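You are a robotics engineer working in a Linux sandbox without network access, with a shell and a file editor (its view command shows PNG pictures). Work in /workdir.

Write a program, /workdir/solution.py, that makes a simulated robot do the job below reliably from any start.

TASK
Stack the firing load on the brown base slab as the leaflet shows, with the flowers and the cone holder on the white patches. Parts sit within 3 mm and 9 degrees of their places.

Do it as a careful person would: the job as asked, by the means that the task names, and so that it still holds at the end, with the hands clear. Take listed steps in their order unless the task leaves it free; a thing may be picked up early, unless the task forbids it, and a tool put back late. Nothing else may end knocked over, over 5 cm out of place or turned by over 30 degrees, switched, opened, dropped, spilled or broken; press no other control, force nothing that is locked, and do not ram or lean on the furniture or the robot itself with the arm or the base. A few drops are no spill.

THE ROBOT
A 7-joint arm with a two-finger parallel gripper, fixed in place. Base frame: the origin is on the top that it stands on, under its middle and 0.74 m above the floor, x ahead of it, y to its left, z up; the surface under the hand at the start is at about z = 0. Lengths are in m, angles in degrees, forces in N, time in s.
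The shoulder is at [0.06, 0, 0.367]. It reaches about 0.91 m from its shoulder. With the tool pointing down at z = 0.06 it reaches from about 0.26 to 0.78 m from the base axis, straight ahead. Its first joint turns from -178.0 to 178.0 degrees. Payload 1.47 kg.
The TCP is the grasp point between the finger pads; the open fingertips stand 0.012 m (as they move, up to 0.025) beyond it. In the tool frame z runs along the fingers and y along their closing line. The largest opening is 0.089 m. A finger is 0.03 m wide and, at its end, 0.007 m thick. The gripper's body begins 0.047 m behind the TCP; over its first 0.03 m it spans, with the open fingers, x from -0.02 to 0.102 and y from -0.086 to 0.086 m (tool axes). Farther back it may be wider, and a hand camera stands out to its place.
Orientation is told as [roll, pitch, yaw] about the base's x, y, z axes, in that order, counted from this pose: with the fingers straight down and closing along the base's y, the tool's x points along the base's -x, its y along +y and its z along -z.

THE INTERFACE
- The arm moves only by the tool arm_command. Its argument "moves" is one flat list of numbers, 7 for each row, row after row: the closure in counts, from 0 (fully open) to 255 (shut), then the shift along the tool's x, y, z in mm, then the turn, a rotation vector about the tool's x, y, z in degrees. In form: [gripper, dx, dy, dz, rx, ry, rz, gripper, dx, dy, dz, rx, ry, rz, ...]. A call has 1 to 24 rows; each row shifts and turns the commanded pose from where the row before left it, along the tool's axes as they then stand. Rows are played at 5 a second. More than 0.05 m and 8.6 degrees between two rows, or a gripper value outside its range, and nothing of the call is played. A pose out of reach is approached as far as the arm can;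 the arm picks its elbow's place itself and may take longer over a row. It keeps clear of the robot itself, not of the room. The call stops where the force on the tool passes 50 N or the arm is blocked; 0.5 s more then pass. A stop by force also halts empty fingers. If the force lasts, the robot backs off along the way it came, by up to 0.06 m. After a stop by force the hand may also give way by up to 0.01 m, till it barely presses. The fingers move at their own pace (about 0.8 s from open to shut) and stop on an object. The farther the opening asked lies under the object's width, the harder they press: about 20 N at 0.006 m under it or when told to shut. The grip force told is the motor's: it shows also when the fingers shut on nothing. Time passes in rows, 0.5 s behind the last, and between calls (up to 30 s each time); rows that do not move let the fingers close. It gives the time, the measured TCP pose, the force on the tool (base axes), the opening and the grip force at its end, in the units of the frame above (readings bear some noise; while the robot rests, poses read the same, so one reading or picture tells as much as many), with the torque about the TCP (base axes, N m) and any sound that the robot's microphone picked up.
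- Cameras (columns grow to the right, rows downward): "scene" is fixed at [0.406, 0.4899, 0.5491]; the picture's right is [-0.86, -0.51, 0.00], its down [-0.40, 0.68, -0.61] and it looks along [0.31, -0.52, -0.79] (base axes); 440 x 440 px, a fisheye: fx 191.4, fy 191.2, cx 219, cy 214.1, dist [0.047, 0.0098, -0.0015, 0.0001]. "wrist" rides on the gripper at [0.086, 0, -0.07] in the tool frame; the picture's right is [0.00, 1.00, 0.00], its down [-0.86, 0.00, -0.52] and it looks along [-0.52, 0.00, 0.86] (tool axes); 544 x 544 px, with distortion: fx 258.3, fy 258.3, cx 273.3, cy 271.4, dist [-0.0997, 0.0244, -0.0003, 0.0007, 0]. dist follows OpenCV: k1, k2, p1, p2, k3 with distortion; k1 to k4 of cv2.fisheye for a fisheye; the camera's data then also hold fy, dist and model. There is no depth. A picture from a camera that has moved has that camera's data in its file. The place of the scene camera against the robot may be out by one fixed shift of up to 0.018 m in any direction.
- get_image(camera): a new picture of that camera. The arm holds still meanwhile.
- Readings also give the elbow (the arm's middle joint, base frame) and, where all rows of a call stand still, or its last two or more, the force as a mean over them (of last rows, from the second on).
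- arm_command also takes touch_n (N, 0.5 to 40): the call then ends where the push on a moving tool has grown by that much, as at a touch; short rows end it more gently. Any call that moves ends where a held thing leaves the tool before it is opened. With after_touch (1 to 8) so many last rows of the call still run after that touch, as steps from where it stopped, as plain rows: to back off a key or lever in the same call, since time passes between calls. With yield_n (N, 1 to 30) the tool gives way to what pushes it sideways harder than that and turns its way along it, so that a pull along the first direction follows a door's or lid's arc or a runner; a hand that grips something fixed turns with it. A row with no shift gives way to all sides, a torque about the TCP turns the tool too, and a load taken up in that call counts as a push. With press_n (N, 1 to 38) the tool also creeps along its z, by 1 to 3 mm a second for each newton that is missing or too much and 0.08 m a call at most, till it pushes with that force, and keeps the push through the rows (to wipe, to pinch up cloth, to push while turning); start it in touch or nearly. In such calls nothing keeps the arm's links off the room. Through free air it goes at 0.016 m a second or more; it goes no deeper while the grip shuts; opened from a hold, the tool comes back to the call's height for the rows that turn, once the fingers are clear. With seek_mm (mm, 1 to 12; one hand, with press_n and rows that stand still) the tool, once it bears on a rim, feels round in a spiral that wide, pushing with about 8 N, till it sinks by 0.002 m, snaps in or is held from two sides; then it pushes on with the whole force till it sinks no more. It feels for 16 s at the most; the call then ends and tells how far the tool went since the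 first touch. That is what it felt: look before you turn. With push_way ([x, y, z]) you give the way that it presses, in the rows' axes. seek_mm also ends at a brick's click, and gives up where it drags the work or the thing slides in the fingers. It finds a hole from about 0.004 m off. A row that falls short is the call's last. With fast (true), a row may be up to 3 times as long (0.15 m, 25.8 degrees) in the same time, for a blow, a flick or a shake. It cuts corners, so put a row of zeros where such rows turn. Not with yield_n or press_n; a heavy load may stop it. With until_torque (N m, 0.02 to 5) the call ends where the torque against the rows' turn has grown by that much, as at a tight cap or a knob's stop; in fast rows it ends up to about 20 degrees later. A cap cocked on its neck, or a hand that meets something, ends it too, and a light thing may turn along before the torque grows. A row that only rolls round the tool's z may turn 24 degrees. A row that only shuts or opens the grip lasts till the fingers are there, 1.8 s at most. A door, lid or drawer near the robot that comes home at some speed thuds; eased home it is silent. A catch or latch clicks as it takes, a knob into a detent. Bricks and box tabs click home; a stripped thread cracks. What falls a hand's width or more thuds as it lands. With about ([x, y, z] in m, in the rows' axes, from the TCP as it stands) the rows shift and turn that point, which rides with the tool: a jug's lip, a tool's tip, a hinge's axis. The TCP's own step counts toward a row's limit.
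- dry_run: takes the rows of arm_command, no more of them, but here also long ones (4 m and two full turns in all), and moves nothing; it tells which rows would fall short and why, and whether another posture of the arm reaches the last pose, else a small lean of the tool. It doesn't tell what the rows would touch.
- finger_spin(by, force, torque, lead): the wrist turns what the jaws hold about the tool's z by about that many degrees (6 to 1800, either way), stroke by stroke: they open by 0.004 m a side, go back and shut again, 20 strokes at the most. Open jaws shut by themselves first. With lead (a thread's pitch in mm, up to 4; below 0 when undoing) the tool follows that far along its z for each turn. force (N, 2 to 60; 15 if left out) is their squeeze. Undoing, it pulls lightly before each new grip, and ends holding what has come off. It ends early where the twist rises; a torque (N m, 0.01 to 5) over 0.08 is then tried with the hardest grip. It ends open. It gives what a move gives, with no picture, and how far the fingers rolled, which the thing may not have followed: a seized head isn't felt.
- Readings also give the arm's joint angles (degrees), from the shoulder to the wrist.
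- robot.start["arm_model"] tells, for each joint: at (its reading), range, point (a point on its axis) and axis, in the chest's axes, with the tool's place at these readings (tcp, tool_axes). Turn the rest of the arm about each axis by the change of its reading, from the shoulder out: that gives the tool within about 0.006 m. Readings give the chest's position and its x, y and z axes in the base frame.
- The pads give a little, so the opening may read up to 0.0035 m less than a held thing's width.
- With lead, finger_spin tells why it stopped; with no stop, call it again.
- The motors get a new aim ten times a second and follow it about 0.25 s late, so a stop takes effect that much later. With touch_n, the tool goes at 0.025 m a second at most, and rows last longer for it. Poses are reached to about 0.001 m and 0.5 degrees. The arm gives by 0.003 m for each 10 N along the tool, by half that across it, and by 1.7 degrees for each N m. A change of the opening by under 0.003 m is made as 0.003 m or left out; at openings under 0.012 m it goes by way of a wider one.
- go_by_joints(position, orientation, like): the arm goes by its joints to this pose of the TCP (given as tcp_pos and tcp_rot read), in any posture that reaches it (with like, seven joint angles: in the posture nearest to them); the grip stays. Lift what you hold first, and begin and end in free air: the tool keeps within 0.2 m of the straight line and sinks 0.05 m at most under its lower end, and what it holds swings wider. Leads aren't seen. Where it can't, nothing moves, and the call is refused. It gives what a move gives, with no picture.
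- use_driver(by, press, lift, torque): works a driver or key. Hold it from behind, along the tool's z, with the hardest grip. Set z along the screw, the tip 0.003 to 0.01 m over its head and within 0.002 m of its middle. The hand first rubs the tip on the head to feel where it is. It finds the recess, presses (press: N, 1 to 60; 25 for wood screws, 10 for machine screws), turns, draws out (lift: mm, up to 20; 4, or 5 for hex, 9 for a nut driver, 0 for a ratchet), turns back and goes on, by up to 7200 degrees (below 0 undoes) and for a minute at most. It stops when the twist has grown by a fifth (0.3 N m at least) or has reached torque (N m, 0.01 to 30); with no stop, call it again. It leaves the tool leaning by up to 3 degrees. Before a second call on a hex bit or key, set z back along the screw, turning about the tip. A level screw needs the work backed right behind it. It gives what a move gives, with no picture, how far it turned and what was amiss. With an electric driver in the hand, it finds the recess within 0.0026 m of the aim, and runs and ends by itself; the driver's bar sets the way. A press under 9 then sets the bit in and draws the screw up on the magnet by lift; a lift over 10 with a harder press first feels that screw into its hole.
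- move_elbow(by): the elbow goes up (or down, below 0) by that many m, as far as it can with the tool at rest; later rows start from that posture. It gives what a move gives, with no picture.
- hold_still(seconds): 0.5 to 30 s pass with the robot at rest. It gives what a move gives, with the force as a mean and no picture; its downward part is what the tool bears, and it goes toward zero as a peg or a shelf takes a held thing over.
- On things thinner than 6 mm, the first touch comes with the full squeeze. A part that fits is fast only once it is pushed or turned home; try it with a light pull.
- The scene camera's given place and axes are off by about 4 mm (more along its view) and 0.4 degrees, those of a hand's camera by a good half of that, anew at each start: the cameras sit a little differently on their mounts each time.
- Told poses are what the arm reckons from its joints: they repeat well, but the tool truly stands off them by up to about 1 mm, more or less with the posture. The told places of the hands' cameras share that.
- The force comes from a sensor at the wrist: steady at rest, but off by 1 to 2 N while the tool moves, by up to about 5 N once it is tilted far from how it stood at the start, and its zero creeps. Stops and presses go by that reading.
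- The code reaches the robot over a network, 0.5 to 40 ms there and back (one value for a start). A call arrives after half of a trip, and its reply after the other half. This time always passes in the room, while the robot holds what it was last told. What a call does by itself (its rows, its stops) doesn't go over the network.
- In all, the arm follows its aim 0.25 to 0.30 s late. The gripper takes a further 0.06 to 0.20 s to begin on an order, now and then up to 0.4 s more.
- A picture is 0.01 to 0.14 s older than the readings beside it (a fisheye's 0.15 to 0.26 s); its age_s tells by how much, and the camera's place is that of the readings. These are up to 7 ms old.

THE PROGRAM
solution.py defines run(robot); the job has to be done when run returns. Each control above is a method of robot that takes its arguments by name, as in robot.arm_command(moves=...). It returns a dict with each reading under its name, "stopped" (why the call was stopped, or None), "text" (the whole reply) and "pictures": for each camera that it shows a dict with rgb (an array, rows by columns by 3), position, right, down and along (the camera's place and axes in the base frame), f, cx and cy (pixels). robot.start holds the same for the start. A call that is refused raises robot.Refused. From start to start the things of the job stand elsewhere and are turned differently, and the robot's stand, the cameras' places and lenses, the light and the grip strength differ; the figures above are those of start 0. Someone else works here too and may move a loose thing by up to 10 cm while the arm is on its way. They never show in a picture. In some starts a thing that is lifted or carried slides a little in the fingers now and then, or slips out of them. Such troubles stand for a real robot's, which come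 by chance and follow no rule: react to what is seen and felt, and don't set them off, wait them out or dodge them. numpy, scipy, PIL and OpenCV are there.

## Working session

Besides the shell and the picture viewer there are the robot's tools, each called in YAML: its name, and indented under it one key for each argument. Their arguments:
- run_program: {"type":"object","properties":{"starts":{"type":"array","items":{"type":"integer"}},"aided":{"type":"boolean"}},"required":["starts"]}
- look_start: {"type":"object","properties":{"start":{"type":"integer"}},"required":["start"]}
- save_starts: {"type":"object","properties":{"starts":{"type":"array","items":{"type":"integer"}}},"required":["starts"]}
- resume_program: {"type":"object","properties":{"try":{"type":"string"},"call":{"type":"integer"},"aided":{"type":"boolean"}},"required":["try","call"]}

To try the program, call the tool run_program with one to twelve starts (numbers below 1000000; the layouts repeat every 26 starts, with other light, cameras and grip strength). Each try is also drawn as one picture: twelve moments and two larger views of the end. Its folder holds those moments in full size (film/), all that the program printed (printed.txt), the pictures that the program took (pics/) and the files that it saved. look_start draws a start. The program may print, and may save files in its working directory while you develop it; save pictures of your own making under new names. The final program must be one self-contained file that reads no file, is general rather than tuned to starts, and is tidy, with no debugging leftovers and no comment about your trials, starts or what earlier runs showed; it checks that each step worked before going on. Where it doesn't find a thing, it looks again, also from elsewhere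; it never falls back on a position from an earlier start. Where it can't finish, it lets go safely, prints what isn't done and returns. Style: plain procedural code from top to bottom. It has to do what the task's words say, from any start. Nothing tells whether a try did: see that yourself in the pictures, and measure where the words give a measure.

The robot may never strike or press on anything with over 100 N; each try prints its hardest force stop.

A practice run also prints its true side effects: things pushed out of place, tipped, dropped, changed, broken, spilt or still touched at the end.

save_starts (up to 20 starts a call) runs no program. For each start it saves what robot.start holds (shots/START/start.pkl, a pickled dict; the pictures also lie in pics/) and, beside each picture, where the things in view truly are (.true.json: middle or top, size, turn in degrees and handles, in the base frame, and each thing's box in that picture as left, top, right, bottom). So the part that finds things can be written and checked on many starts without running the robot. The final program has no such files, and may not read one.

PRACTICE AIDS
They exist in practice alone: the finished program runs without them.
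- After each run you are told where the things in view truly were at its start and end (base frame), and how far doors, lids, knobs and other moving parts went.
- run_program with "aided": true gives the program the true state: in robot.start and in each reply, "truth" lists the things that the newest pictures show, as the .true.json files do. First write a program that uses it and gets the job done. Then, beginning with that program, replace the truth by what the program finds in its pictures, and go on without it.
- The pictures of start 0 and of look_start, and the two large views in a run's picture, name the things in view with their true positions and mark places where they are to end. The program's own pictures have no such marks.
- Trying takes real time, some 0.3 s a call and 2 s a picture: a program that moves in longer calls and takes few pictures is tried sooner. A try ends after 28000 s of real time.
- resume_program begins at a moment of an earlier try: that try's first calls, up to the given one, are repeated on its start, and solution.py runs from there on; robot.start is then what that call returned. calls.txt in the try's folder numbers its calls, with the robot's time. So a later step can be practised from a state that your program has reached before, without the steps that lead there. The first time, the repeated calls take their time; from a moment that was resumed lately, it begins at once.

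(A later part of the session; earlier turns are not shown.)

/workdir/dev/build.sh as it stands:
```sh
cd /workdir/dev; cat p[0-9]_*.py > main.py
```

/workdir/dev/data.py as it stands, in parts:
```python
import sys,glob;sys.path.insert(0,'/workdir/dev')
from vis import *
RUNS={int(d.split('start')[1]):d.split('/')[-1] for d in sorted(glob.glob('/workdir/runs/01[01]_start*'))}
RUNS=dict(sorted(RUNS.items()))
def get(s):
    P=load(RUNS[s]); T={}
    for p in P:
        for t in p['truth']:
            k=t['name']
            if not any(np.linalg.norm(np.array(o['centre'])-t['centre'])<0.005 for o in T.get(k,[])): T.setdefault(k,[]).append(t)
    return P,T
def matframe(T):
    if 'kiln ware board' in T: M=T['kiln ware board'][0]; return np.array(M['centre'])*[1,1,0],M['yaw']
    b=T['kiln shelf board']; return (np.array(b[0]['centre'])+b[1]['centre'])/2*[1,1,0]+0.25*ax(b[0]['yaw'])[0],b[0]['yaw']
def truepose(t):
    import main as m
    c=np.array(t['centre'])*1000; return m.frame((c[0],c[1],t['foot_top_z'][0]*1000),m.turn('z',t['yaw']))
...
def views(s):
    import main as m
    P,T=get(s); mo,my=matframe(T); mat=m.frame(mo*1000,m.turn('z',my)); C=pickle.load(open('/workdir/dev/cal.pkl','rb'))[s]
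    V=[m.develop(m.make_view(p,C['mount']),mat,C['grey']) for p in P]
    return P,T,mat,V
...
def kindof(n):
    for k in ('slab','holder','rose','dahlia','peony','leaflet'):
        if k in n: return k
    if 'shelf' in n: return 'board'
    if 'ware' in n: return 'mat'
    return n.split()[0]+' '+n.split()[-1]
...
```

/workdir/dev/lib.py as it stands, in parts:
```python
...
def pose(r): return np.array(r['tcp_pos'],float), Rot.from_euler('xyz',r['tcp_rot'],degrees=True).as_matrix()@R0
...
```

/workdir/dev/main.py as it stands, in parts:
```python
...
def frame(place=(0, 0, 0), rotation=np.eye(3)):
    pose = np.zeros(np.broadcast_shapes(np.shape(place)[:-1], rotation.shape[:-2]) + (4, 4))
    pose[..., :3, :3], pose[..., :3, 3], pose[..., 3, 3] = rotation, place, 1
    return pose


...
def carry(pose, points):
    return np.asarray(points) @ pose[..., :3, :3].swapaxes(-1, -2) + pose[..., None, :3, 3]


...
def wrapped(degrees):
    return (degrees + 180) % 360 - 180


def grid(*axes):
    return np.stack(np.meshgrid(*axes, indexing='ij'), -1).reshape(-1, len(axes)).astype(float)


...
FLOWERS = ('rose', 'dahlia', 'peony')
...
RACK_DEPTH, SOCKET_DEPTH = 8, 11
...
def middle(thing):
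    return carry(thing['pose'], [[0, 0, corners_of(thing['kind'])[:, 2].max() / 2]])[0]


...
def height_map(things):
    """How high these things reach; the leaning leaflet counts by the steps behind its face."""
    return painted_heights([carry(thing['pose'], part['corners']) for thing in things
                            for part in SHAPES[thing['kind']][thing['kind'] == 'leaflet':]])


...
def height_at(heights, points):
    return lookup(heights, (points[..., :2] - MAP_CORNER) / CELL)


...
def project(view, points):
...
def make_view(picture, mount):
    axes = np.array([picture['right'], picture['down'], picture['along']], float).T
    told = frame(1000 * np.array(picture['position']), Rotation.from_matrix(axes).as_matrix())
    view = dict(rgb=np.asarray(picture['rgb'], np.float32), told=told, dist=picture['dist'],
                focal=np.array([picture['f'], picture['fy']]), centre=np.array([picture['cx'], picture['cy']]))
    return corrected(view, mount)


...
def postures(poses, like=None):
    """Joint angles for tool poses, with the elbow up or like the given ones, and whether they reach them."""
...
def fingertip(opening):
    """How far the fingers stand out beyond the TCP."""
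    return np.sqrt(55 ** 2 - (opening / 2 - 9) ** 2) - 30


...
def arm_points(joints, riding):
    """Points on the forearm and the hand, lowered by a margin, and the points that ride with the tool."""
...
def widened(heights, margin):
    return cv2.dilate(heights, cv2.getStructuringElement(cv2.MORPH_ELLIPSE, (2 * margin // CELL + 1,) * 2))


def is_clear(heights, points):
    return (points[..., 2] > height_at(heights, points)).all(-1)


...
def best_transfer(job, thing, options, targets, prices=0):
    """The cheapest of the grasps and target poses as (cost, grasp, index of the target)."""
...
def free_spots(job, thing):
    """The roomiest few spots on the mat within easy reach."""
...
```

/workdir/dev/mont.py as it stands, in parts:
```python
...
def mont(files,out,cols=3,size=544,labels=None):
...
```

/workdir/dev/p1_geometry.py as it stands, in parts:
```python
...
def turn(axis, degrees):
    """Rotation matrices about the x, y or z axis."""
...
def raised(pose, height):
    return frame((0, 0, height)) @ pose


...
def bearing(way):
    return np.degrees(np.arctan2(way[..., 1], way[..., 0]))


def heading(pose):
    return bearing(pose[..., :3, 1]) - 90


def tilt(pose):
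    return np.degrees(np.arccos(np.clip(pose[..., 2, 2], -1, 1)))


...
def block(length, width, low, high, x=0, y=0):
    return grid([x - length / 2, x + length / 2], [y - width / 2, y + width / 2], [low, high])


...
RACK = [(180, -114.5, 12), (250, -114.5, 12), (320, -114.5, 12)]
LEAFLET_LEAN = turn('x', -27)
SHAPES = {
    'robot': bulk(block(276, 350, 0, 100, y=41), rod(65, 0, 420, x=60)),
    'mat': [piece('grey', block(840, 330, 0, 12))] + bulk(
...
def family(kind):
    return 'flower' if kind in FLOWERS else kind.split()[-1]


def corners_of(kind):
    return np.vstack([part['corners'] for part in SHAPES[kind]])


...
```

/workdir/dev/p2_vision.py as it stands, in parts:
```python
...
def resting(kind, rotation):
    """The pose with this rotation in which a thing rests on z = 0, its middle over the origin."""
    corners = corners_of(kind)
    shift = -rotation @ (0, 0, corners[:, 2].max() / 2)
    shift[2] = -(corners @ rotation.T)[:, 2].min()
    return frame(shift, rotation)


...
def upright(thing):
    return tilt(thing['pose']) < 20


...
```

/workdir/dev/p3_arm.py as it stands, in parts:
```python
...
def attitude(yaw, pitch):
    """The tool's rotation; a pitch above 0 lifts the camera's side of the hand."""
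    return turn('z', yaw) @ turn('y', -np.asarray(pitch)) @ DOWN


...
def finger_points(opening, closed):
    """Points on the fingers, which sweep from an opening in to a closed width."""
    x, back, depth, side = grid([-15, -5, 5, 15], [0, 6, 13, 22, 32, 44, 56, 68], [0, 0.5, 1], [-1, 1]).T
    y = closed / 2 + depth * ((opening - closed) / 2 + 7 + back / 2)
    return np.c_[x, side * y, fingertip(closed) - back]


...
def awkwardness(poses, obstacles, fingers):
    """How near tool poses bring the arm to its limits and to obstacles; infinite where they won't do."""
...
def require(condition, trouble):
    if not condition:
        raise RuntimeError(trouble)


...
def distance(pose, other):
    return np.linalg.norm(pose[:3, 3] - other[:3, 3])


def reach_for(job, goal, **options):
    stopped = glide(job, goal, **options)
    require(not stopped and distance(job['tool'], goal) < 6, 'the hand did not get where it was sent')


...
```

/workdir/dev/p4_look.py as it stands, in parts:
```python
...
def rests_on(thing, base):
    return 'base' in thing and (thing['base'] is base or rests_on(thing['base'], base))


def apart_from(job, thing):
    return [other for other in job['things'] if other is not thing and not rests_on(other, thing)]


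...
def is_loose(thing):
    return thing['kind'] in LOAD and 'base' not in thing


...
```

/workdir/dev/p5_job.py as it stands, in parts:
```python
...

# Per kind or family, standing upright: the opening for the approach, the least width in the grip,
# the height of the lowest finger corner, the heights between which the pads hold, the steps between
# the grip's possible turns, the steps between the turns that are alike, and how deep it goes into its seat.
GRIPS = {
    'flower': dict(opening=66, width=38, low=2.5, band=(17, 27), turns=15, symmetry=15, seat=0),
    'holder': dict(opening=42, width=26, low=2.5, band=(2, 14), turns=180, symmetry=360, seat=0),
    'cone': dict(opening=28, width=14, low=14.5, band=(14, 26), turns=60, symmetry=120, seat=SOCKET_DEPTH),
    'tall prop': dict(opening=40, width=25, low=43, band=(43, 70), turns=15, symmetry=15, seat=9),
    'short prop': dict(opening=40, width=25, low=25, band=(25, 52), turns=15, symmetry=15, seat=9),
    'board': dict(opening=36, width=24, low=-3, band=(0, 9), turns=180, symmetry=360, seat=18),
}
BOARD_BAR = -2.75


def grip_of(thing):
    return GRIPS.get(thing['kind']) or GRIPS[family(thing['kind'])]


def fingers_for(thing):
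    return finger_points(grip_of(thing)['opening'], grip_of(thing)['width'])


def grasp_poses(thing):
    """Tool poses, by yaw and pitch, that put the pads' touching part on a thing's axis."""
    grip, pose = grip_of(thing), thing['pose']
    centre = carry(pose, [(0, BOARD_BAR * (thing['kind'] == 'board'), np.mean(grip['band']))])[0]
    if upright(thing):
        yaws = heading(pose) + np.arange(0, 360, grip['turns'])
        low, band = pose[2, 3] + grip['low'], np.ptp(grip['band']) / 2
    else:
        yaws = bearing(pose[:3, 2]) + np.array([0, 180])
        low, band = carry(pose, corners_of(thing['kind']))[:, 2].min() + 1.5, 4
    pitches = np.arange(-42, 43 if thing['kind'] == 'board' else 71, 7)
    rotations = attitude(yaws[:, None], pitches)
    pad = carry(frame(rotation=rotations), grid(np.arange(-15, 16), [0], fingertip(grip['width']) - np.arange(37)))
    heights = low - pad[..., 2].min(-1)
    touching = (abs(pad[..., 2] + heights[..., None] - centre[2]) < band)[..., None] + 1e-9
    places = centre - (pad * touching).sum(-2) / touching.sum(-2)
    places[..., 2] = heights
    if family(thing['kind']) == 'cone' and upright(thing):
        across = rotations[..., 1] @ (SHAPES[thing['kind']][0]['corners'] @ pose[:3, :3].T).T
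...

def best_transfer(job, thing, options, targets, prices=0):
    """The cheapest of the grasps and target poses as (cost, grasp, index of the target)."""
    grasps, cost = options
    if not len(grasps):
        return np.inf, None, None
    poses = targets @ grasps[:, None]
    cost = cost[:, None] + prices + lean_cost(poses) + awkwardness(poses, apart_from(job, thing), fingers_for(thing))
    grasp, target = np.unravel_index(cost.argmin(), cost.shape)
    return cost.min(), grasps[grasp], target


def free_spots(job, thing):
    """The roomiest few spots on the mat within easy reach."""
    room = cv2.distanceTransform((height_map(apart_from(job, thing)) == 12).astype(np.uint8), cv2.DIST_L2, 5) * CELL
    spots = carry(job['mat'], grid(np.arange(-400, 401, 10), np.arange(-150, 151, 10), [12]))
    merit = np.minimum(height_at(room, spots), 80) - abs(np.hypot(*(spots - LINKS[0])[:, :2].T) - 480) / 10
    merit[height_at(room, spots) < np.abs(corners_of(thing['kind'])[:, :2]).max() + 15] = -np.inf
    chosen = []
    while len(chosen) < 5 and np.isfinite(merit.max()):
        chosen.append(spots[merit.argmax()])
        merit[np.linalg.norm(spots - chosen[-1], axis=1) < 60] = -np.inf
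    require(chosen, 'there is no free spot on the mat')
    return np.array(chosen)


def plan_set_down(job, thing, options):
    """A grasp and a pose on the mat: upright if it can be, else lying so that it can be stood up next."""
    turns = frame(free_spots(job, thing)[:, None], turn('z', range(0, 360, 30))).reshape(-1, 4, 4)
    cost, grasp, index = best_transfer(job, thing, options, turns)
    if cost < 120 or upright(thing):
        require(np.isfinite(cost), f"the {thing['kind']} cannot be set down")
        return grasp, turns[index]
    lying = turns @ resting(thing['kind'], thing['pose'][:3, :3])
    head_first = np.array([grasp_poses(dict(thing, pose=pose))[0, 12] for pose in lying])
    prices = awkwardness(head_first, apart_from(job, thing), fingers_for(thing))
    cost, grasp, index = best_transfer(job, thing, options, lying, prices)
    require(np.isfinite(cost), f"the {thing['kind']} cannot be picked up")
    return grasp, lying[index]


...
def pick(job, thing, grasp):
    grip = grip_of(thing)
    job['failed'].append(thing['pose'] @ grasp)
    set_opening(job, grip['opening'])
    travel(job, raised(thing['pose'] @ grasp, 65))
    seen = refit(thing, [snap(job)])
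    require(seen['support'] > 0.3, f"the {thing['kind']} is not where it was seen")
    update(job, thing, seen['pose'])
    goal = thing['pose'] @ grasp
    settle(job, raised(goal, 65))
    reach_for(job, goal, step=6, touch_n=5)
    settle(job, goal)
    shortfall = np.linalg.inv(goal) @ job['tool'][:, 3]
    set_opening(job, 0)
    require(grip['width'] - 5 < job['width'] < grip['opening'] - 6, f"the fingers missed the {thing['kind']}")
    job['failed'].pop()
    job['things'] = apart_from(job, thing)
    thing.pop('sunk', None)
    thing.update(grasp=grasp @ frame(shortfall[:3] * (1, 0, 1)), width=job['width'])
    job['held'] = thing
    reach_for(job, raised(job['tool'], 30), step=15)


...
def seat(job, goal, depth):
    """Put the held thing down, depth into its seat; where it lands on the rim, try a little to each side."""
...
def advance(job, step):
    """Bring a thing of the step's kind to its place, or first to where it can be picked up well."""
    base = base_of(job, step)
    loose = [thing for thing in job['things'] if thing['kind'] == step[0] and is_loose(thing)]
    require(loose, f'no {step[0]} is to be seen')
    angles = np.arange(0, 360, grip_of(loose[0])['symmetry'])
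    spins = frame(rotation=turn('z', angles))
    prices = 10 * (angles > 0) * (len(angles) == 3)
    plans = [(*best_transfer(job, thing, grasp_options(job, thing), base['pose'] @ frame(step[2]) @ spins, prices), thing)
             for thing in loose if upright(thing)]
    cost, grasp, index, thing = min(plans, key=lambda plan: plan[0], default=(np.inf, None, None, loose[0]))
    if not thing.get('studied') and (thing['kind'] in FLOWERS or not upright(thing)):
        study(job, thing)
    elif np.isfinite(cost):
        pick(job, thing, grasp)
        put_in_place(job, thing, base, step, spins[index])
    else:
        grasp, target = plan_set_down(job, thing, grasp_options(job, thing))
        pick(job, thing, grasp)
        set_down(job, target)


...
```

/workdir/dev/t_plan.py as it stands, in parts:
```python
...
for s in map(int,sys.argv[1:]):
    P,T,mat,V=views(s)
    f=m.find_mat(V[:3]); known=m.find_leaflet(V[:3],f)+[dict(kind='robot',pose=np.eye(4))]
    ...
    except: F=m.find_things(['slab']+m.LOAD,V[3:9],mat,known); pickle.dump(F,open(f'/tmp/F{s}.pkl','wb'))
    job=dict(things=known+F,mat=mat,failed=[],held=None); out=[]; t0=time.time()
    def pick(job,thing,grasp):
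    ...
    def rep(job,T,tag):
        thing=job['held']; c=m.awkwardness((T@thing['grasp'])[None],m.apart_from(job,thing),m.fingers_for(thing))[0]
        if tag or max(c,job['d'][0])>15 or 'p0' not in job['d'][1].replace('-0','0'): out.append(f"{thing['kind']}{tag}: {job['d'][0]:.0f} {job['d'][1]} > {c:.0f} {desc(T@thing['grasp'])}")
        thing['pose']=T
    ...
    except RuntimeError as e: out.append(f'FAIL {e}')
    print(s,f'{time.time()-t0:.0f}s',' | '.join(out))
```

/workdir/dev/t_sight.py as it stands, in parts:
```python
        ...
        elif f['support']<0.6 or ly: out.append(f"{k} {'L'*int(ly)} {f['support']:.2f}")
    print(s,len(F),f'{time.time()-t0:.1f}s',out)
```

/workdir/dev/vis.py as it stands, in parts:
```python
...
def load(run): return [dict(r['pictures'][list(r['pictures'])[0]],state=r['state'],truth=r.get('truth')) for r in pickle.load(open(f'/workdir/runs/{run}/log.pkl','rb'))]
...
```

View /tmp/o.png

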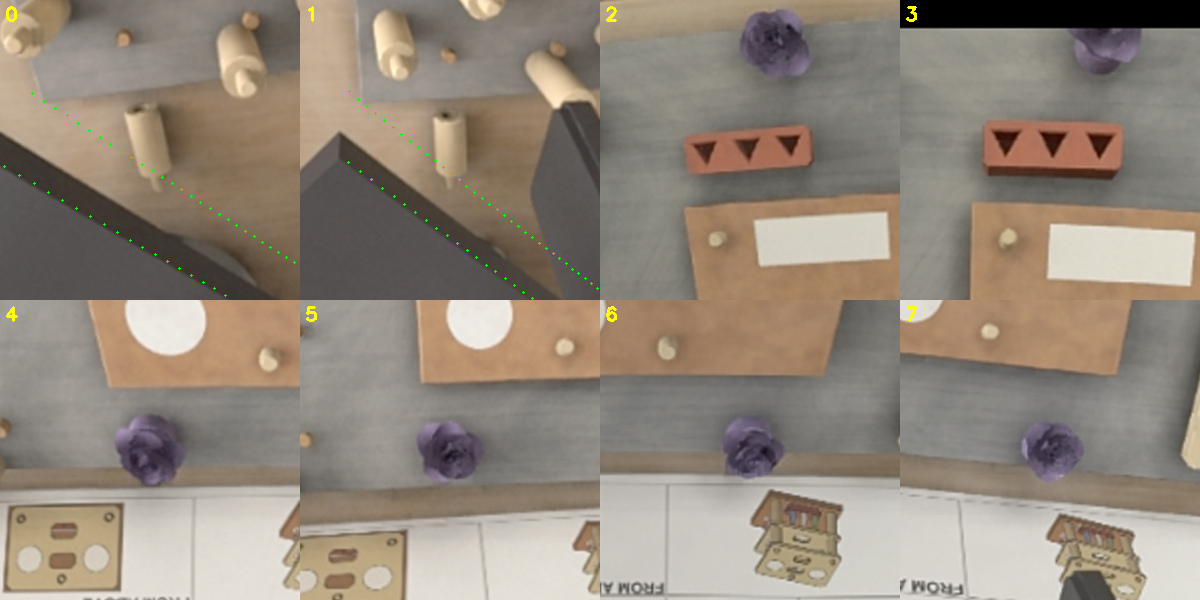

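```bash
cd /workdir; cat > /tmp/a.py <<'E'
import sys,time;sys.path.insert(0,'/workdir/dev')
from data import *
from lib import pose
import main as m
C=load('006_start0'); mount=np.array([-.4,-.85,-2.8,.13,.24,.12]); ims=[]
for i in (28,27):
    p=C[i]; v=m.make_view(p,mount); t,R=pose(p['state']); T=m.frame(t*1000,R); w=p['state']['width']*1000; tip=m.fingertip(w)
    s=6; ys=np.arange(-5,85,1/s); bs=np.arange(-5,85,1/s)
    g=m.grid(bs,ys); P=np.c_[np.full(len(g),15),w/2+g[:,1],tip-g[:,0]]
    px=m.project(v,m.carry(T,P)).reshape(len(bs),len(ys),2).astype(np.float32)
    im=cv2.remap((255*(v['rgb']/255)**0.5).astype(np.uint8),px,None,cv2.INTER_CUBIC)[...,::-1].copy()
    for k in range(0,85,10):
        cv2.line(im,((k+5)*s,0),((k+5)*s,540),(0,255,0),1); cv2.line(im,(0,(k+5)*s),(540,(k+5)*s),(0,255,0),1); cv2.putText(im,str(k),((k+5)*s,12),0,0.4,(0,0,255)); cv2.putText(im,str(k),(0,(k+5)*s),0,0.4,(0,0,255))
    ims.append(im)
cv2.imwrite('/tmp/o.png',np.hstack(ims))
E
python /tmp/a.py
```

```text
(no output)
```

View /tmp/o.png

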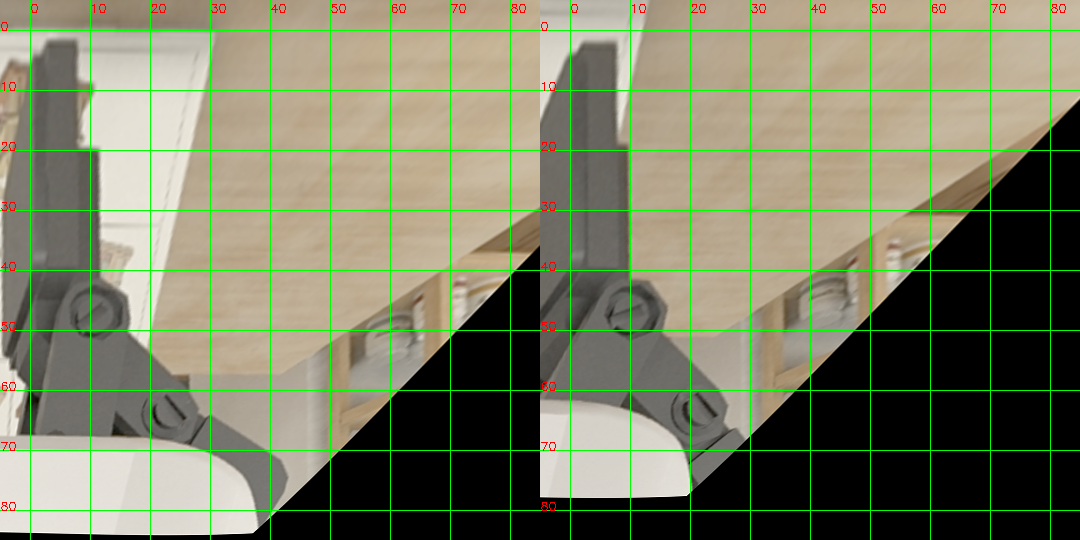

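```bash
cd /workdir; cat > /tmp/a.py <<'E'
import sys,time;sys.path.insert(0,'/workdir/dev')
from data import *
import main as m
ims=[]
P,T,mat,V=views(22)
vs=sorted(V[:9],key=lambda v:np.linalg.norm(v['pose'][:3,3]-(150,50,0)))[:2]
for v in vs:
  for z in (0,100):
    xs=np.arange(0,260,1.);ys=np.arange(-160,260,1.); g=m.grid(xs,ys,[z]); px=m.project(v,g).reshape(len(xs),len(ys),2).astype(np.float32)
    im=cv2.remap((255*(v['rgb']/255)**0.6).astype(np.uint8),px,None,cv2.INTER_CUBIC)[...,::-1].copy()
    for k in (50,100,140,200): cv2.line(im,(0,k),(420,k),(0,255,0),1); cv2.putText(im,str(k),(0,k),0,0.4,(0,0,255))
    for k in (-100,0,100,200): cv2.line(im,(k+160,0),(k+160,260),(0,255,0),1); cv2.putText(im,str(k),(k+160,250),0,0.4,(0,0,255))
    ims.append(im)
mont(ims,'/tmp/o.png',2,520)
import json
for s in (7,22): 
    S=pickle.load(open(f'shots/{s}/start.pkl','rb')); print(S['chest position'],S['arm_model']['tcp'] if 'tcp' in S['arm_model'] else list(S['arm_model']))
j=json.load(open('shots/7/pics/000_scene.true.json')); print(type(j), j[0] if isinstance(j,list) else {k:(v[0] if isinstance(v,list) else v) for k,v in j.items()})
print({tuple(pickle.load(open(f'shots/{s}/start.pkl','rb'))['chest position']) for s in range(26) if s!=13})
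E
python /tmp/a.py
```

```text
[-0.0, -0.0001, 0.3671] [0.2555, 0.2496, -0.0745]
[0.0001, -0.0001, 0.3669] [0.3325, 0.2431, -0.1025]
<class 'dict'> {'time_s': 0.0, 'things': {'name': 'kiln base slab', 'centre': [0.61, -0.065, 0.026], 'size': [0.19, 0.14, 0.027], 'yaw': 135.0, 'tilt': 0, 'foot_top_z': [0.012, 0.039], 'box': [150, 166, 203, 209]}}
{(-0.0001, 0.0002, 0.3671), (-0.0, 0.0001, 0.3671), (-0.0001, -0.0, 0.3669), (0.0001, 0.0001, 0.367), (-0.0, 0.0002, 0.367), (-0.0001, 0.0, 0.367), (-0.0, -0.0001, 0.367), (0.0001, -0.0, 0.367), (-0.0, -0.0001, 0.3671), (-0.0001, -0.0001, 0.367), (0.0001, -0.0001, 0.3669), (-0.0, 0.0, 0.3669), (0.0002, 0.0001, 0.3669), (-0.0001, -0.0001, 0.3671), (-0.0, -0.0, 0.367), (-0.0, -0.0, 0.3671), (0.0001, 0.0, 0.3672), (-0.0001, 0.0002, 0.367)}
```

View /tmp/o.png

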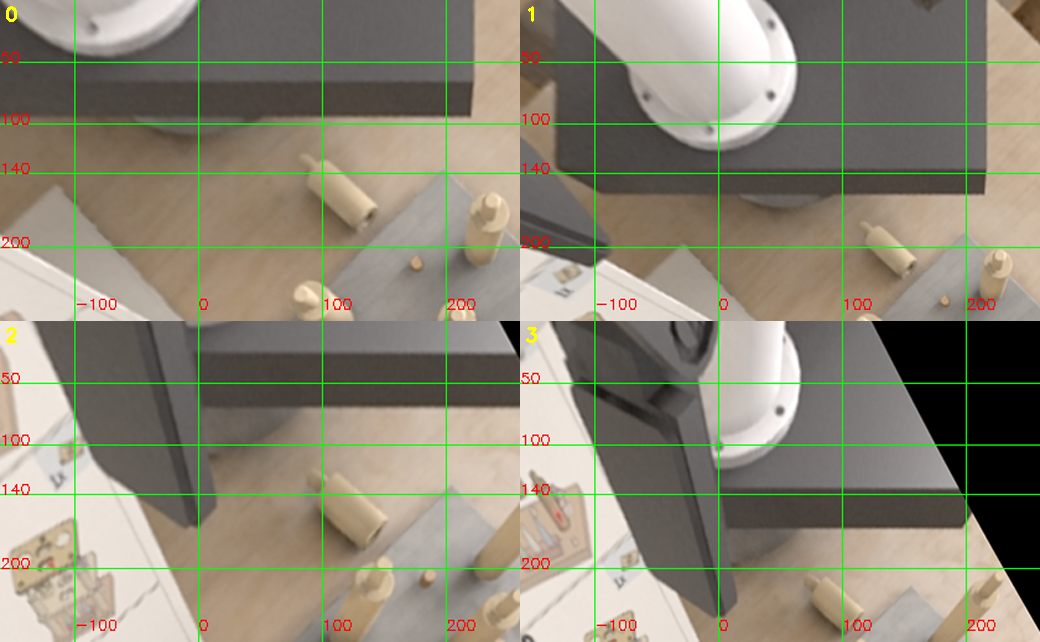

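```bash
cd /workdir; python - <<'E'
p='dev/p3_arm.py'; s=open(p).read()
s=s.replace('''    x, back, depth, side = grid([-15, -5, 5, 15], [0, 6, 13, 22, 32, 44, 56, 68], [0, 0.5, 1], [-1, 1]).T
    y = closed / 2 + depth * ((opening - closed) / 2 + 7 + back / 2)
''','''    x, back, depth, side = grid([-15, -5, 5, 15], [0, 8, 17, 29, 41, 50, 60, 70], [0, 0.5, 1], [-1, 1]).T
    y = closed / 2 + depth * ((opening - closed) / 2 + np.interp(back, (16, 17, 41, 70), (7.5, 11.5, 12, 41)))
''')
open(p,'w').write(s)
p='dev/p5_job.py'; s=open(p).read()
i=s.index("# Per kind or family"); j=s.index("def best_transfer")
s=s[:i]+'''# Per kind or family, standing upright: the opening for the approach, the least width in the grip,
# the heights that the lowest finger corner may have, the heights between which the pads hold, the step
# between the grip's possible turns, the step between turns that are alike, and how deep it goes into its seat.
GRIPS = {
    'flower': dict(opening=62, width=38, lows=(2.5, 11.5), band=(17, 27), turns=15, symmetry=15, seat=0),
    'holder': dict(opening=36, width=26, lows=(2.5,), band=(2, 14), turns=180, symmetry=360, seat=0),
    'cone': dict(opening=26, width=14, lows=(14.5,), band=(14, 26), turns=60, symmetry=120, seat=SOCKET_DEPTH),
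    'tall prop': dict(opening=38, width=25, lows=(43,), band=(43, 70), turns=15, symmetry=15, seat=9),
    'short prop': dict(opening=38, width=25, lows=(25,), band=(25, 52), turns=15, symmetry=15, seat=9),
    'board': dict(opening=35, width=24, lows=(-4,), band=(0, 9), turns=180, symmetry=360, seat=18),
}
BOARD_BAR = -2.75
PITCHES = np.arange(-60, 67, 6)


def grip_of(thing):
    return GRIPS.get(thing['kind']) or GRIPS[family(thing['kind'])]


def fingers_for(thing):
    return finger_points(grip_of(thing)['opening'], grip_of(thing)['width'])


def pinch(rotations, width, centre, band, low):
    """Tool poses with the lowest finger corner at low, and the pads' part within band of a point centred on it."""
    pad = carry(frame(rotation=rotations), grid(np.arange(-15, 16), [0], fingertip(width) - np.arange(37)))
    heights = low - pad[..., 2].min(-1)
    touching = (abs(pad[..., 2] + heights[..., None] - centre[2]) < band)[..., None] + 1e-9
    places = centre - (pad * touching).sum(-2) / touching.sum(-2)
    places[..., 2] = heights
    return frame(places, rotations)


def grasp_poses(thing):
    """Tool poses that grip a thing across its axis, by variant, yaw and pitch."""
    grip, pose = grip_of(thing), thing['pose']
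    centres = carry(pose, [(0, BOARD_BAR * (thing['kind'] == 'board'), np.mean(grip['band'])), (0, 0, 10)])
    if not upright(thing):
        rotations = attitude(bearing(pose[:3, 2]) + np.array([[180], [0]]), PITCHES)
        ground = carry(pose, corners_of(thing['kind']))[:, 2].min()
        return np.array([pinch(rotations, grip['width'], centre, 4, ground + 1.5) for centre in centres])
    yaws = np.arange(0, 360, grip['turns'])[:, None]
    poses = np.array([pinch(attitude(heading(pose) + yaws, PITCHES), grip['width'], centres[0],
                            np.ptp(grip['band']) / 2, pose[2, 3] + low) for low in grip['lows']])
    if family(thing['kind']) == 'cone':  # between a flat side and the edge opposite, which is twice as far out
        poses[..., :3, 3] += poses[..., :3, 1] * (2.33 * np.cos(np.radians(3 * yaws)))[..., None]
    return poses


def lean_cost(poses):
    return (180 - tilt(poses)) / 3


def grasp_options(job, thing):
    """The tool's poses in a thing's frame in which it can be picked up, and their costs."""
    poses = grasp_poses(thing)
    cost = awkwardness(poses, apart_from(job, thing), fingers_for(thing)) + lean_cost(poses)
    cost[1:] += 12
    for failed in job['failed']:
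        cost += 40 * np.exp(-np.linalg.norm(((poses - failed) * (100, 100, 100, 1))[..., :3, :], axis=(-2, -1)) / 30)
    usable = np.isfinite(cost)
    if grip_of(thing)['symmetry'] == 15 and upright(thing):
        usable &= (cost == cost.min((0, 1))) & (cost < cost.min() + 40)
    return np.linalg.inv(thing['pose']) @ poses[usable], cost[usable]


'''+s[j:]
s=s.replace("grasp_poses(dict(thing, pose=pose))[0, 12]","grasp_poses(dict(thing, pose=pose))[0, 0, -3]")
s=s.replace('''def plan_set_down(job, thing, options):''','''def in_the_way(job, thing):
    """The loose neighbour that makes a thing hard to pick up and is easier to pick up itself, if any."""
    def cost(thing, without=None):
        return grasp_options(dict(job, things=apart_from(job, without)), thing)[1].min(initial=1000)

    now = cost(thing)
    near = [other for other in apart_from(job, thing) if now > 50 and is_loose(other) and other['kind'] != 'board'
            and distance(other['pose'], thing['pose']) < 180]
    savings = [now - cost(thing, other) - cost(other) for other in near]
    return near[np.argmax(savings)] if max(savings, default=0) > 25 else None


def plan_set_down(job, thing, options):''')
s=s.replace('''    if not thing.get('studied') and (thing['kind'] in FLOWERS or not upright(thing)):
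''','''    neighbour = in_the_way(job, thing)
    if neighbour:
        thing, cost = neighbour, np.inf
    if not thing.get('studied') and (thing['kind'] in FLOWERS or not upright(thing)):
''')
s=s.replace("    reach_for(job, raised(job['tool'], 30), step=15)\n","    reach_for(job, raised(job['tool'], 30) if upright(thing) else job['tool'] @ frame((0, 0, -30)), step=15)\n")
open(p,'w').write(s)
p='dev/p4_look.py'; s=open(p).read()
s=s.replace("return 'base' in thing and","return 'base' in thing and")
open(p,'w').write(s)
p='dev/data.py'; s=open(p).read()
s+='''
def truth_things(s):
    import main as m,json
    L=[]
    if s in RUNS: L=[t for v in get(s)[1].values() for t in v]
    else:
        for c in ('scene','wrist'):
            for t in json.load(open(f'/workdir/shots/{s}/pics/000_{c}.true.json'))['things']:
                if not any(o['name']==t['name'] and o['centre']==t['centre'] for o in L): L.append(t)
    T={}
    for t in L: T.setdefault(t['name'],[]).append(t)
    mo,my=matframe(T); mat=m.frame(mo*1000,m.turn('z',my)); out=[dict(kind='robot',pose=np.eye(4)),dict(kind='mat',pose=mat)]; leaf=mat@m.frame((0,190,0))
    for t in L:
        k=kindof(t['name']); c=np.array(t['centre'])*1000
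        if k=='leaflet': leaf=m.frame(c*(1,1,0),m.turn('z',t['yaw']))@m.frame((0,-96,0))
        elif k=='mat': pass
        elif t.get('tilt',0)>30:
            l=m.carry(np.linalg.inv(mat),[c])[0]; a=my+(0 if abs(l[0])>415 else 90*np.sign(l[1]))
            out.append(dict(kind=k,pose=m.frame((c[0],c[1],t['foot_top_z'][0]*1000))@m.resting(k,m.turn('z',a+90)@m.turn('x',t['tilt']))))
        else: out.append(dict(kind=k,pose=truepose(t)))
    return out+[dict(kind='leaflet',pose=leaf)],mat
'''
open(p,'w').write(s)
p='dev/t_plan.py'; s=open(p).read()
i=s.index("    P,T,mat,V=views(s)"); j=s.index("    job=dict")
s=s[:i]+"    F,mat=truth_things(s); known=[]\n"+s[j:]
s=s.replace("if tag or max(c,job['d'][0])>15 or 'p0' not in job['d'][1].replace('-0','0'):","if tag or max(c,job['d'][0])>29 or abs(int(job['d'][1].split()[0][1:]))>30:").replace("print(s,f'","print(s,len(F),f'")
open(p,'w').write(s)
E
sh dev/build.sh; python dev/t_plan.py 0 1 2 3 4 5 6 7 8 9 10 11 12 > /tmp/o1 2>&1 & python dev/t_plan.py 14 15 16 17 18 19 20 21 22 23 24 25 > /tmp/o2 2>&1; wait; cat /tmp/o1 /tmp/o2
```

```text
0 19 17s 
1 19 21s tall prop ASIDE: 2 p6 q4 55 > 0 p6 q4 101
2 19 15s FAIL the short prop cannot be picked up
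3 19 9s FAIL the peony cannot be picked up
4 19 13s FAIL the short prop cannot be picked up
5 19 11s tall prop: 14 p-42 q4 147 > 0 p-42 q4 46 | FAIL the short prop cannot be picked up
6 19 17s board: 13 p42 q4 39 > 5 p42 q4 73
7 19 17s board: 16 p48 q4 44 > 2 p48 q4 127
Traceback (most recent call last):
  File "/workdir/dev/t_plan.py", line 7, in <module>
    F,mat=truth_things(s); known=[]
          ~~~~~~~~~~~~^^^
  File "/workdir/dev/data.py", line 68, in truth_things
    else: out.append(dict(kind=k,pose=truepose(t)))
                                      ~~~~~~~~^^^
  File "/workdir/dev/data.py", line 17, in truepose
    c=np.array(t['centre'])*1000; return m.frame((c[0],c[1],t['foot_top_z'][0]*1000),m.turn('z',t['yaw']))
                                                            ~^^^^^^^^^^^^^^
KeyError: 'foot_top_z'
14 19 17s FAIL there is no free spot on the mat
15 17 2s FAIL no green cone is to be seen
16 19 18s board: 48 p48 q4 28 > 2 p48 q4 120
17 19 14s FAIL the short prop cannot be picked up
18 19 18s board: 33 p48 q4 43 > 2 p48 q4 127
19 19 18s board: 50 p42 q4 27 > 2 p42 q4 134
20 19 20s board: 33 p48 q4 43 > 2 p48 q4 127
21 19 16s board: 14 p48 q4 48 > 6 p48 q4 128
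22 19 14s FAIL the short prop cannot be picked up
23 19 16s FAIL there is no free spot on the mat
24 19 17s board: 33 p48 q4 43 > 2 p48 q4 127
25 19 7s FAIL the tall prop cannot be picked up
```

```bash
cd /workdir; sed -i "s/m.frame((c\[0\],c\[1\],t\['foot_top_z'\]\[0\]\*1000),m.turn('z',t\['yaw'\]))/m.frame((c[0],c[1],t.get('foot_top_z',[0.012])[0]*1000),m.turn('z',t['yaw']))/" dev/data.py; cat > dev/t_why.py <<'E'
import sys,time;sys.path.insert(0,'/workdir/dev')
from data import *
import main as m
def why(s,kind,keep=None):
    F,mat=truth_things(s); C=[t for t in F if t['kind']==kind]
    t=max(C,key=lambda t:np.hypot(*(t['pose'][:2,3]-(60,0)))+1000*(not m.upright(t)))
    job=dict(things=[x for x in F if x is t or keep is None or x['kind'] in keep+('robot','mat','leaflet','slab')],mat=mat,failed=[])
    c=m.middle(t); print('==',s,kind,c,'r',np.hypot(*(c[:2]-(60,0))).round(),'az',m.bearing(c-(60,0,0)).round(),'head',m.heading(t['pose']).round(),'axis',t['pose'][:3,2])
    G=m.grasp_poses(t); G=G.reshape((-1,)+G.shape[2:]); q,ok=m.postures(G.reshape(-1,4,4)); pts=m.arm_points(q,m.fingers_for(t)); H=m.height_map(m.apart_from(job,t))
    lv=sum(m.is_clear(m.widened(H,k),pts).astype(int) for k in (0,2,4,6,10,14,20)).reshape(G.shape[:2]); ok=ok.reshape(G.shape[:2]); q=q.reshape(G.shape[:2]+(7,))
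    for i in range(len(G)): print(int(m.wrapped(m.heading(G[i,0]))),' '.join((f"{q[i,j,3]:3.0f}" if ok[i,j] else '  -')+('!' if abs(q[i,j,6])>168 else '/')+str(lv[i,j]) for j in range(G.shape[1])))
    return job,t,G
if __name__=='__main__':
    for s in (14,23,8): job,t,G=why(s,'board',keep=())
    pts=m.arm_points(m.postures(G[0,1:2])[0],m.fingers_for(t))[0]; H=m.height_map(m.apart_from(job,t)); bad=pts[:,2]<=m.height_at(H,pts); print(m.carry(np.linalg.inv(G[0,1]),pts[bad]),pts[bad][:,2])
    job,t,G=why(2,'short prop',keep=())
    o=m.grasp_options(job,t); print(o[1]); sp=m.free_spots(job,t); print(sp)
    print(m.resting(t['kind'],t['pose'][:3,:3]), t['pose'])
E
python dev/t_why.py
```

```text
== 14 board [ 534.  -690.    28.5] r 837.0 az -56.0 head 89.0 axis [0. 0. 1.]
89   -/0   -/0   -/0   -/0   -/0   -/0   -/0   -/0   -/0   -/0   -/0   -/0   -/0   -/0   -/0   -/0   -/0   -/0   -/7   -/7   -/0   -/0
-91   -/0   -/7   -/7   -/0   -/0   -/0   -/0   -/0   -/0   -/0   -/0   -/0   -/0   -/0   -/0   -/0   -/0   -/0   -/0   -/0   -/0   -/0
== 23 board [ 861.  -171.    28.5] r 819.0 az -12.0 head -225.0 axis [0. 0. 1.]
135  46/0  45/7  43/7  39/7   -/0   -/7   -/0   -/0   -/0   -/0   -/0   -/0   -/0   -/0   -/0   -/0   -/0   -/0   -/7   -/7   -/0   -/0
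-45   -/0   -/7   -/7   -/0   -/0   -/0   -/0   -/0   -/0   -/0   -/0   -/0   -/0   -/0   -/0   -/7   -/0  39/0  43/0  45/0  46/0  45/0Traceback (most recent call last):
  File "/workdir/dev/t_why.py", line 14, in <module>
    for s in (14,23,8): job,t,G=why(s,'board',keep=())
                                ~~~^^^^^^^^^^^^^^^^^^^
  File "/workdir/dev/t_why.py", line 5, in why
    F,mat=truth_things(s); C=[t for t in F if t['kind']==kind]
          ~~~~~~~~~~~~^^^
  File "/workdir/dev/data.py", line 68, in truth_things
    else: out.append(dict(kind=k,pose=truepose(t)))
                                      ~~~~~~~~^^^
  File "/workdir/dev/data.py", line 17, in truepose
    c=np.array(t['centre'])*1000; return m.frame((c[0],c[1],t.get('foot_top_z',[0.012])[0]*1000),m.turn('z',t['yaw']))
                                                                                                            ~^^^^^^^
KeyError: 'yaw'
```

```bash
cd /workdir; python - <<'E'
p='dev/p3_arm.py'; s=open(p).read()
s=s.replace("a pitch above 0 lifts the camera's side of the hand","a pitch above 0 lowers the camera's side of the hand")
open(p,'w').write(s)
p='dev/p1_geometry.py'; s=open(p).read()
s=s.replace("LEAFLET_LEAN =","RAILS = [(-250, -83, 24), (-250, 83, 24)]\nLEAFLET_LEAN =").replace("block(276, 350, 0, 100, y=41)","block(274, 350, 0, 100, y=41)")
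open(p,'w').write(s)
p='dev/p5_job.py'; s=open(p).read()
s=s.replace("PITCHES = np.arange(-60, 67, 6)","PITCHES = np.arange(-66, 49, 6)")
i=s.index("def grasp_poses"); j=s.index("def lean_cost")
s=s[:i]+'''def grasp_poses(thing):
    """Tool poses that grip a thing across its axis, by variant, yaw and pitch, and each variant's price."""
    grip, pose = grip_of(thing), thing['pose']
    centre, foot = carry(pose, [(0, BOARD_BAR * (thing['kind'] == 'board'), np.mean(grip['band'])), (0, 0, 10)])
    if not upright(thing):
        rotations = attitude(bearing(pose[:3, 2]) + np.array([[0], [180]]), PITCHES)
        ground = carry(pose, corners_of(thing['kind']))[:, 2].min()
        return np.array([pinch(rotations, grip['width'], at, 4, ground + 1.5) for at in (centre, foot)]), [0, 25]
    yaws = np.arange(0, 360, grip['turns'])[:, None]
    variants = grid(grip['lows'], (0, -4, 4, -8, 8) if thing['kind'] == 'board' else [0])
    poses = np.array([pinch(attitude(heading(pose) + skew + yaws, PITCHES), grip['width'], centre,
                            np.ptp(grip['band']) / 2, pose[2, 3] + low) for low, skew in variants])
    if family(thing['kind']) == 'cone':  # between a flat side and the edge opposite, which is twice as far out
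        poses[..., :3, 3] += poses[..., :3, 1] * (2.33 * np.cos(np.radians(3 * yaws)))[..., None]
    return poses, abs(variants - variants[0]) @ (1.5, 3)


'''+s[j:]
s=s.replace('''    poses = grasp_poses(thing)
''','''    poses, prices = grasp_poses(thing)
''').replace("    cost[1:] += 12\n","    cost += np.reshape(prices, (-1, 1, 1))\n").replace("grasp_poses(dict(thing, pose=pose))[0, 0, -3]","grasp_poses(dict(thing, pose=pose))[0][0, 0, 2]")
s=s.replace('''    """The roomiest few spots on the mat within easy reach."""
''','''    """The roomiest few spots on the mat within easy reach; for a board, the vacant rails."""
    if thing['kind'] == 'board':
        spots = carry(job['mat'], RAILS)
        return spots[height_at(height_map(job['things']), spots) == 12]
''').replace('''    require(chosen, 'there is no free spot on the mat')
    return np.array(chosen)''','''    return np.array(chosen).reshape(-1, 3)''')
s=s.replace('''    turns = frame(free_spots(job, thing)[:, None], turn('z', range(0, 360, 30))).reshape(-1, 4, 4)
''','''    spots = free_spots(job, thing)
    require(len(spots), f"there is no free spot for the {thing['kind']}")
    yaws = heading(job['mat']) + np.arange(0, 360, 180 if thing['kind'] == 'board' else 30)
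    turns = frame(spots[:, None], turn('z', yaws)).reshape(-1, 4, 4)
''')
s=s.replace('''    shortfall = np.linalg.inv(goal) @ job['tool'][:, 3]
''','''    shortfall = np.linalg.inv(goal) @ job['tool'][:, 3]
    if thing['kind'] == 'board':  # gripped askew, it turns to lie flat on the pads
        grasp = frame(rotation=turn('z', -wrapped(2 * heading(grasp)) / 2)) @ grasp
''')
open(p,'w').write(s)
p='dev/data.py'; s=open(p).read()
s=s.replace("        elif k=='mat': pass","        elif k=='mat' or k not in m.SHAPES: pass\n        elif 'yaw' not in t: print('odd',t)")
open(p,'w').write(s)
p='dev/t_why.py'; s=open(p).read()
s=s.replace("G=m.grasp_poses(t);","G=m.grasp_poses(t)[0];")
i=s.index("    for s in (14,23,8)"); j=s.index("    job,t,G=why(2,")
s=s[:i]+"    truth_things(8)\n"+s[j:]
open(p,'w').write(s)
E
sh dev/build.sh; python dev/t_why.py
```

```text
== 2 short prop [263.   -2.    9.5] r 203.0 az -1.0 head -45.0 axis [-0.71 -0.71  0.  ]
-135 156/0 160/0 163/0 166/0 168/0 169/0 169!0 167!0 165!0   -/0   -/0   -/0 174/0 165/0 163/0 160/0 156/0 152/0 147/0 142/0
44 126!0 131!0 136!0 142!0 147!0 152!0 156!0 160!0 163!0 165!0 174/0   -/0   -/0   -/0 165/0 167/0 169/0 169/0 168/0 166/0
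-135 157/0 161/0 164/0 166/0 167/0 168/0 167!0 165!0 162!0   -/0   -/0 173/0 170/0 164/0 160/0 156/0 152/0 147/0 142/0 137/0
44 120!0 126!0 131!0 137!0 142!0 147!0 152!0 156!0 160!0 164!0 170/0 173/0   -/0   -/0 162/0 165/0 167/0 168/0 167/0 166/0
[]
[[529.08  68.21  12.  ]
 [479.58 117.71  12.  ]
 [423.01 174.27  12.  ]
 [387.65 223.77  12.  ]
 [472.51 -30.79  12.  ]]
[[ 0.71  0.   -0.71 24.75]
 [-0.71  0.   -0.71 24.75]
 [ 0.    1.    0.   12.5 ]
 [ 0.    0.    0.    1.  ]] [[  0.71   0.    -0.71 287.75]
 [ -0.71   0.    -0.71  22.75]
 [  0.     1.     0.     9.5 ]
 [  0.     0.     0.     1.  ]]
```

```bash
cd /workdir; sed -i "s/m.frame((c\[0\],c\[1\],t\['foot_top_z'\]\[0\]\*1000))@m.resting/m.frame((c[0],c[1],12*(c[2]>20)))@m.resting/" dev/data.py; python dev/t_plan.py 2 3 4 5 8 9 10 11 12 > /tmp/o1 2>&1 & python dev/t_plan.py 14 16 17 19 22 23 25 > /tmp/o2 2>&1; wait; cat /tmp/o1 /tmp/o2
```

```text
2 19 17s short prop ASIDE: 15 p-30 q4 156 > 0 p-30 q4 103 | short prop ASIDE: 0 p54 q4 147 > 0 p-36 q4 87
3 19 13s peony ASIDE: 0 p-36 q4 147 > 0 p33 q4 71 | board: 18 p42 q4 43 > 6 p42 q4 126
4 19 14s short prop ASIDE: 10 p-30 q4 153 > 0 p-30 q4 101 | short prop ASIDE: 0 p54 q4 147 > 0 p-36 q4 137
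5 19 12s tall prop: 14 p-42 q4 147 > 0 p-42 q4 46 | short prop ASIDE: 26 p-30 q4 159 > 0 p-30 q4 138 | short prop ASIDE: 0 p-24 q4 132 > 0 p66 q4 133
8 19 17s board: 79 p48 q4 35 > 6 p48 q4 124
9 19 19s blue cone: 59 p0 q4 113 > 29 p0 q4 104 | board: 27 p48 q4 39 > 2 p48 q4 125
10 19 13s board: 18 p42 q4 43 > 6 p42 q4 126
11 19 21s FAIL the board cannot be set down
12 19 16s tall prop: 0 p-36 q4 149 > 2 p-36 q4 87 | peony: 63 p-12 q4 166 > 0 p-12 q4 136
14 19 16s FAIL the board cannot be set down
16 19 18s board: 34 p42 q4 31 > 2 p42 q4 121
17 19 15s short prop ASIDE: 0 p-24 q4 145 > 0 p66 q4 148 | board: 18 p42 q4 43 > 6 p42 q4 126
19 19 17s board: 50 p42 q4 27 > 2 p42 q4 134
22 19 13s short prop ASIDE: 87 p-24 q4 163 > 0 p-24 q4 140 | short prop ASIDE: 0 p-24 q4 131 > 0 p66 q4 132
23 19 14s FAIL the board cannot be set down
25 19 23s short prop ASIDE: 0 p0 q4 55 > 0 p0 q4 85 | tall prop ASIDE: 0 p48 q4 46 > 0 p48 q4 134 | tall prop ASIDE: 0 p-12 q4 113 > 0 p78 q4 138
```

```bash
cd /workdir; cat > /tmp/a.py <<'E'
import sys,time;sys.path.insert(0,'/workdir/dev')
from data import *
import main as m
for s in [x for x in range(26) if x!=13]:
    F,mat=truth_things(s); slab=[t for t in F if t['kind']=='slab'][0]
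    B=sorted([t for t in F if t['kind']=='board'],key=lambda t:np.hypot(*(t['pose'][:2,3]-(60,0)))); far=B[1]
    base=[t for t in F if t['kind'] not in m.LOAD]; S=slab['pose']
    l1=[dict(kind='tall prop',pose=S@m.frame((*p,18))) for p in m.PINS]+[dict(kind='white cone',pose=S@m.frame((x,-44.7,22))) for x in (-29,0,29)]
    l2=[dict(kind='board',pose=S@m.frame((0,0,88)))]+[dict(kind='short prop',pose=S@m.frame((*p,97))) for p in m.PINS]
    out=[]
    for things,t,z in ((base+B,far,88),(base+B+l1,far,88),(base+[far]+l1+l2,far,149),(base+[B[0]]+l1+l2,B[0],149)):
        job=dict(things=things,mat=mat,failed=[]); o=m.grasp_options(job,t); c,g,_=m.best_transfer(job,t,o,(S@m.frame((0,0,z)))[None])
        out.append(f"{o[1].min(initial=999):4.0f}/{c:4.0f}"+(f" p{np.degrees(np.arcsin(g[2,0])):3.0f}" if np.isfinite(c) else '     '))
    print(s,f"r{np.hypot(*(far['pose'][:2,3]-(60,0))):.0f} rel{m.wrapped(m.heading(far['pose'])-m.heading(S)):5.0f} slab r{np.hypot(*(S[:2,3]-(60,0))):.0f}",m.carry(np.linalg.inv(mat),[S[:3,3]])[0,:2].round(),' | '.join(out))
E
python /tmp/a.py
```

```text
0 r738 rel  178 slab r502 [-29.  19.]    4/   8 p-12 |    4/  10 p-12 |    4/  14 p 12 |    0/   2 p  0
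1 r551 rel  -20 slab r483 [22. 23.]    0/   0 p  0 |    0/   2 p  0 |    0/   2 p  0 |    0/   2 p  0
2 r813 rel   -7 slab r573 [-22.  12.]   16/  30 p 42 |   18/  34 p 42 |   61/  77 p 30 |    4/  14 p 12
3 r819 rel    0 slab r556 [ 0. 20.]   18/  37 p 48 |   20/  39 p 48 |   44/  64 p 42 |    4/  10 p 12
4 r770 rel    0 slab r517 [-1. 20.]    8/  16 p 24 |    8/  18 p 24 |    8/  18 p 24 |    0/   2 p  0
5 r734 rel    0 slab r480 [-0. 20.]    4/   8 p 12 |    4/  14 p 12 |    4/  14 p 12 |    0/   2 p  0
6 r819 rel -167 slab r535 [31. 16.]   18/  40 p 54 |   18/  42 p 54 |   18/  41 p 54 |    4/  10 p 12
7 r818 rel    0 slab r554 [ 0. 21.]   18/  36 p 48 |   18/  38 p 48 |   32/  50 p 48 |    4/  10 p 12
8 r829 rel    0 slab r570 [ 0. 20.]   42/  64 p 48 |   48/  70 p 48 |  107/ 129 p 48 |    4/  10 p 12
9 r821 rel    0 slab r560 [ 0. 20.]   25/  45 p 48 |   27/  47 p 48 |   43/  61 p 48 |    4/  10 p 12
10 r819 rel    0 slab r556 [-0. 20.]   18/  37 p 48 |   20/  39 p 48 |   44/  64 p 42 |    4/  10 p 12
11 r821 rel   -4 slab r601 [-28.   5.]   42/  62 p 54 |   84/ 100 p 42 |  999/ inf      |    2/   6 p  6
12 r740 rel    0 slab r483 [ 0. 20.]    4/   8 p 12 |    4/  14 p 12 |    4/  14 p 12 |    0/   2 p  0
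14 r837 rel    0 slab r577 [ 1. 20.]   59/  79 p 60 |   67/  87 p 54 |  999/ inf      |    5/  11 p 12
15 r821 rel    0 slab r571 [ 0. 20.]   42/  62 p 48 |   46/  67 p 48 |   78/  98 p 42 |    2/   6 p  6
16 r818 rel    0 slab r568 [-0. 23.]   39/  58 p 48 |   42/  60 p 48 |   60/  76 p 42 |    2/   6 p  6
17 r819 rel    0 slab r556 [ 0. 20.]   18/  37 p 48 |   20/  39 p 48 |   44/  64 p 42 |    4/  10 p 12
18 r819 rel    0 slab r556 [-0. 20.]   18/  37 p 48 |   20/  39 p 48 |   44/  64 p 42 |    4/  10 p 12
19 r825 rel  -22 slab r571 [-14.  27.]   29/  47 p 54 |   34/  52 p 48 |   64/  80 p 42 |    4/  10 p 12
20 r819 rel    0 slab r556 [ 0. 20.]   18/  37 p 48 |   20/  39 p 48 |   44/  64 p 42 |    4/  10 p 12
21 r812 rel    0 slab r548 [-0. 20.]   14/  28 p 42 |   14/  34 p 42 |   30/  52 p 48 |    4/  10 p 12
22 r738 rel    0 slab r481 [ 0. 20.]    4/   8 p 12 |    4/  14 p 12 |    4/  14 p 12 |    0/   6 p  6
23 r819 rel  -86 slab r647 [-66. -43.]   18/  36 p 48 |   41/  57 p 42 |  999/ inf      |    4/  14 p 12
24 r819 rel    0 slab r556 [-0. 20.]   18/  37 p 48 |   20/  39 p 48 |   44/  64 p 42 |    4/  10 p 12
25 r568 rel    0 slab r487 [ 0. 20.]    0/   0 p  0 |    0/   2 p  0 |    0/   2 p  0 |    0/   2 p  0
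```

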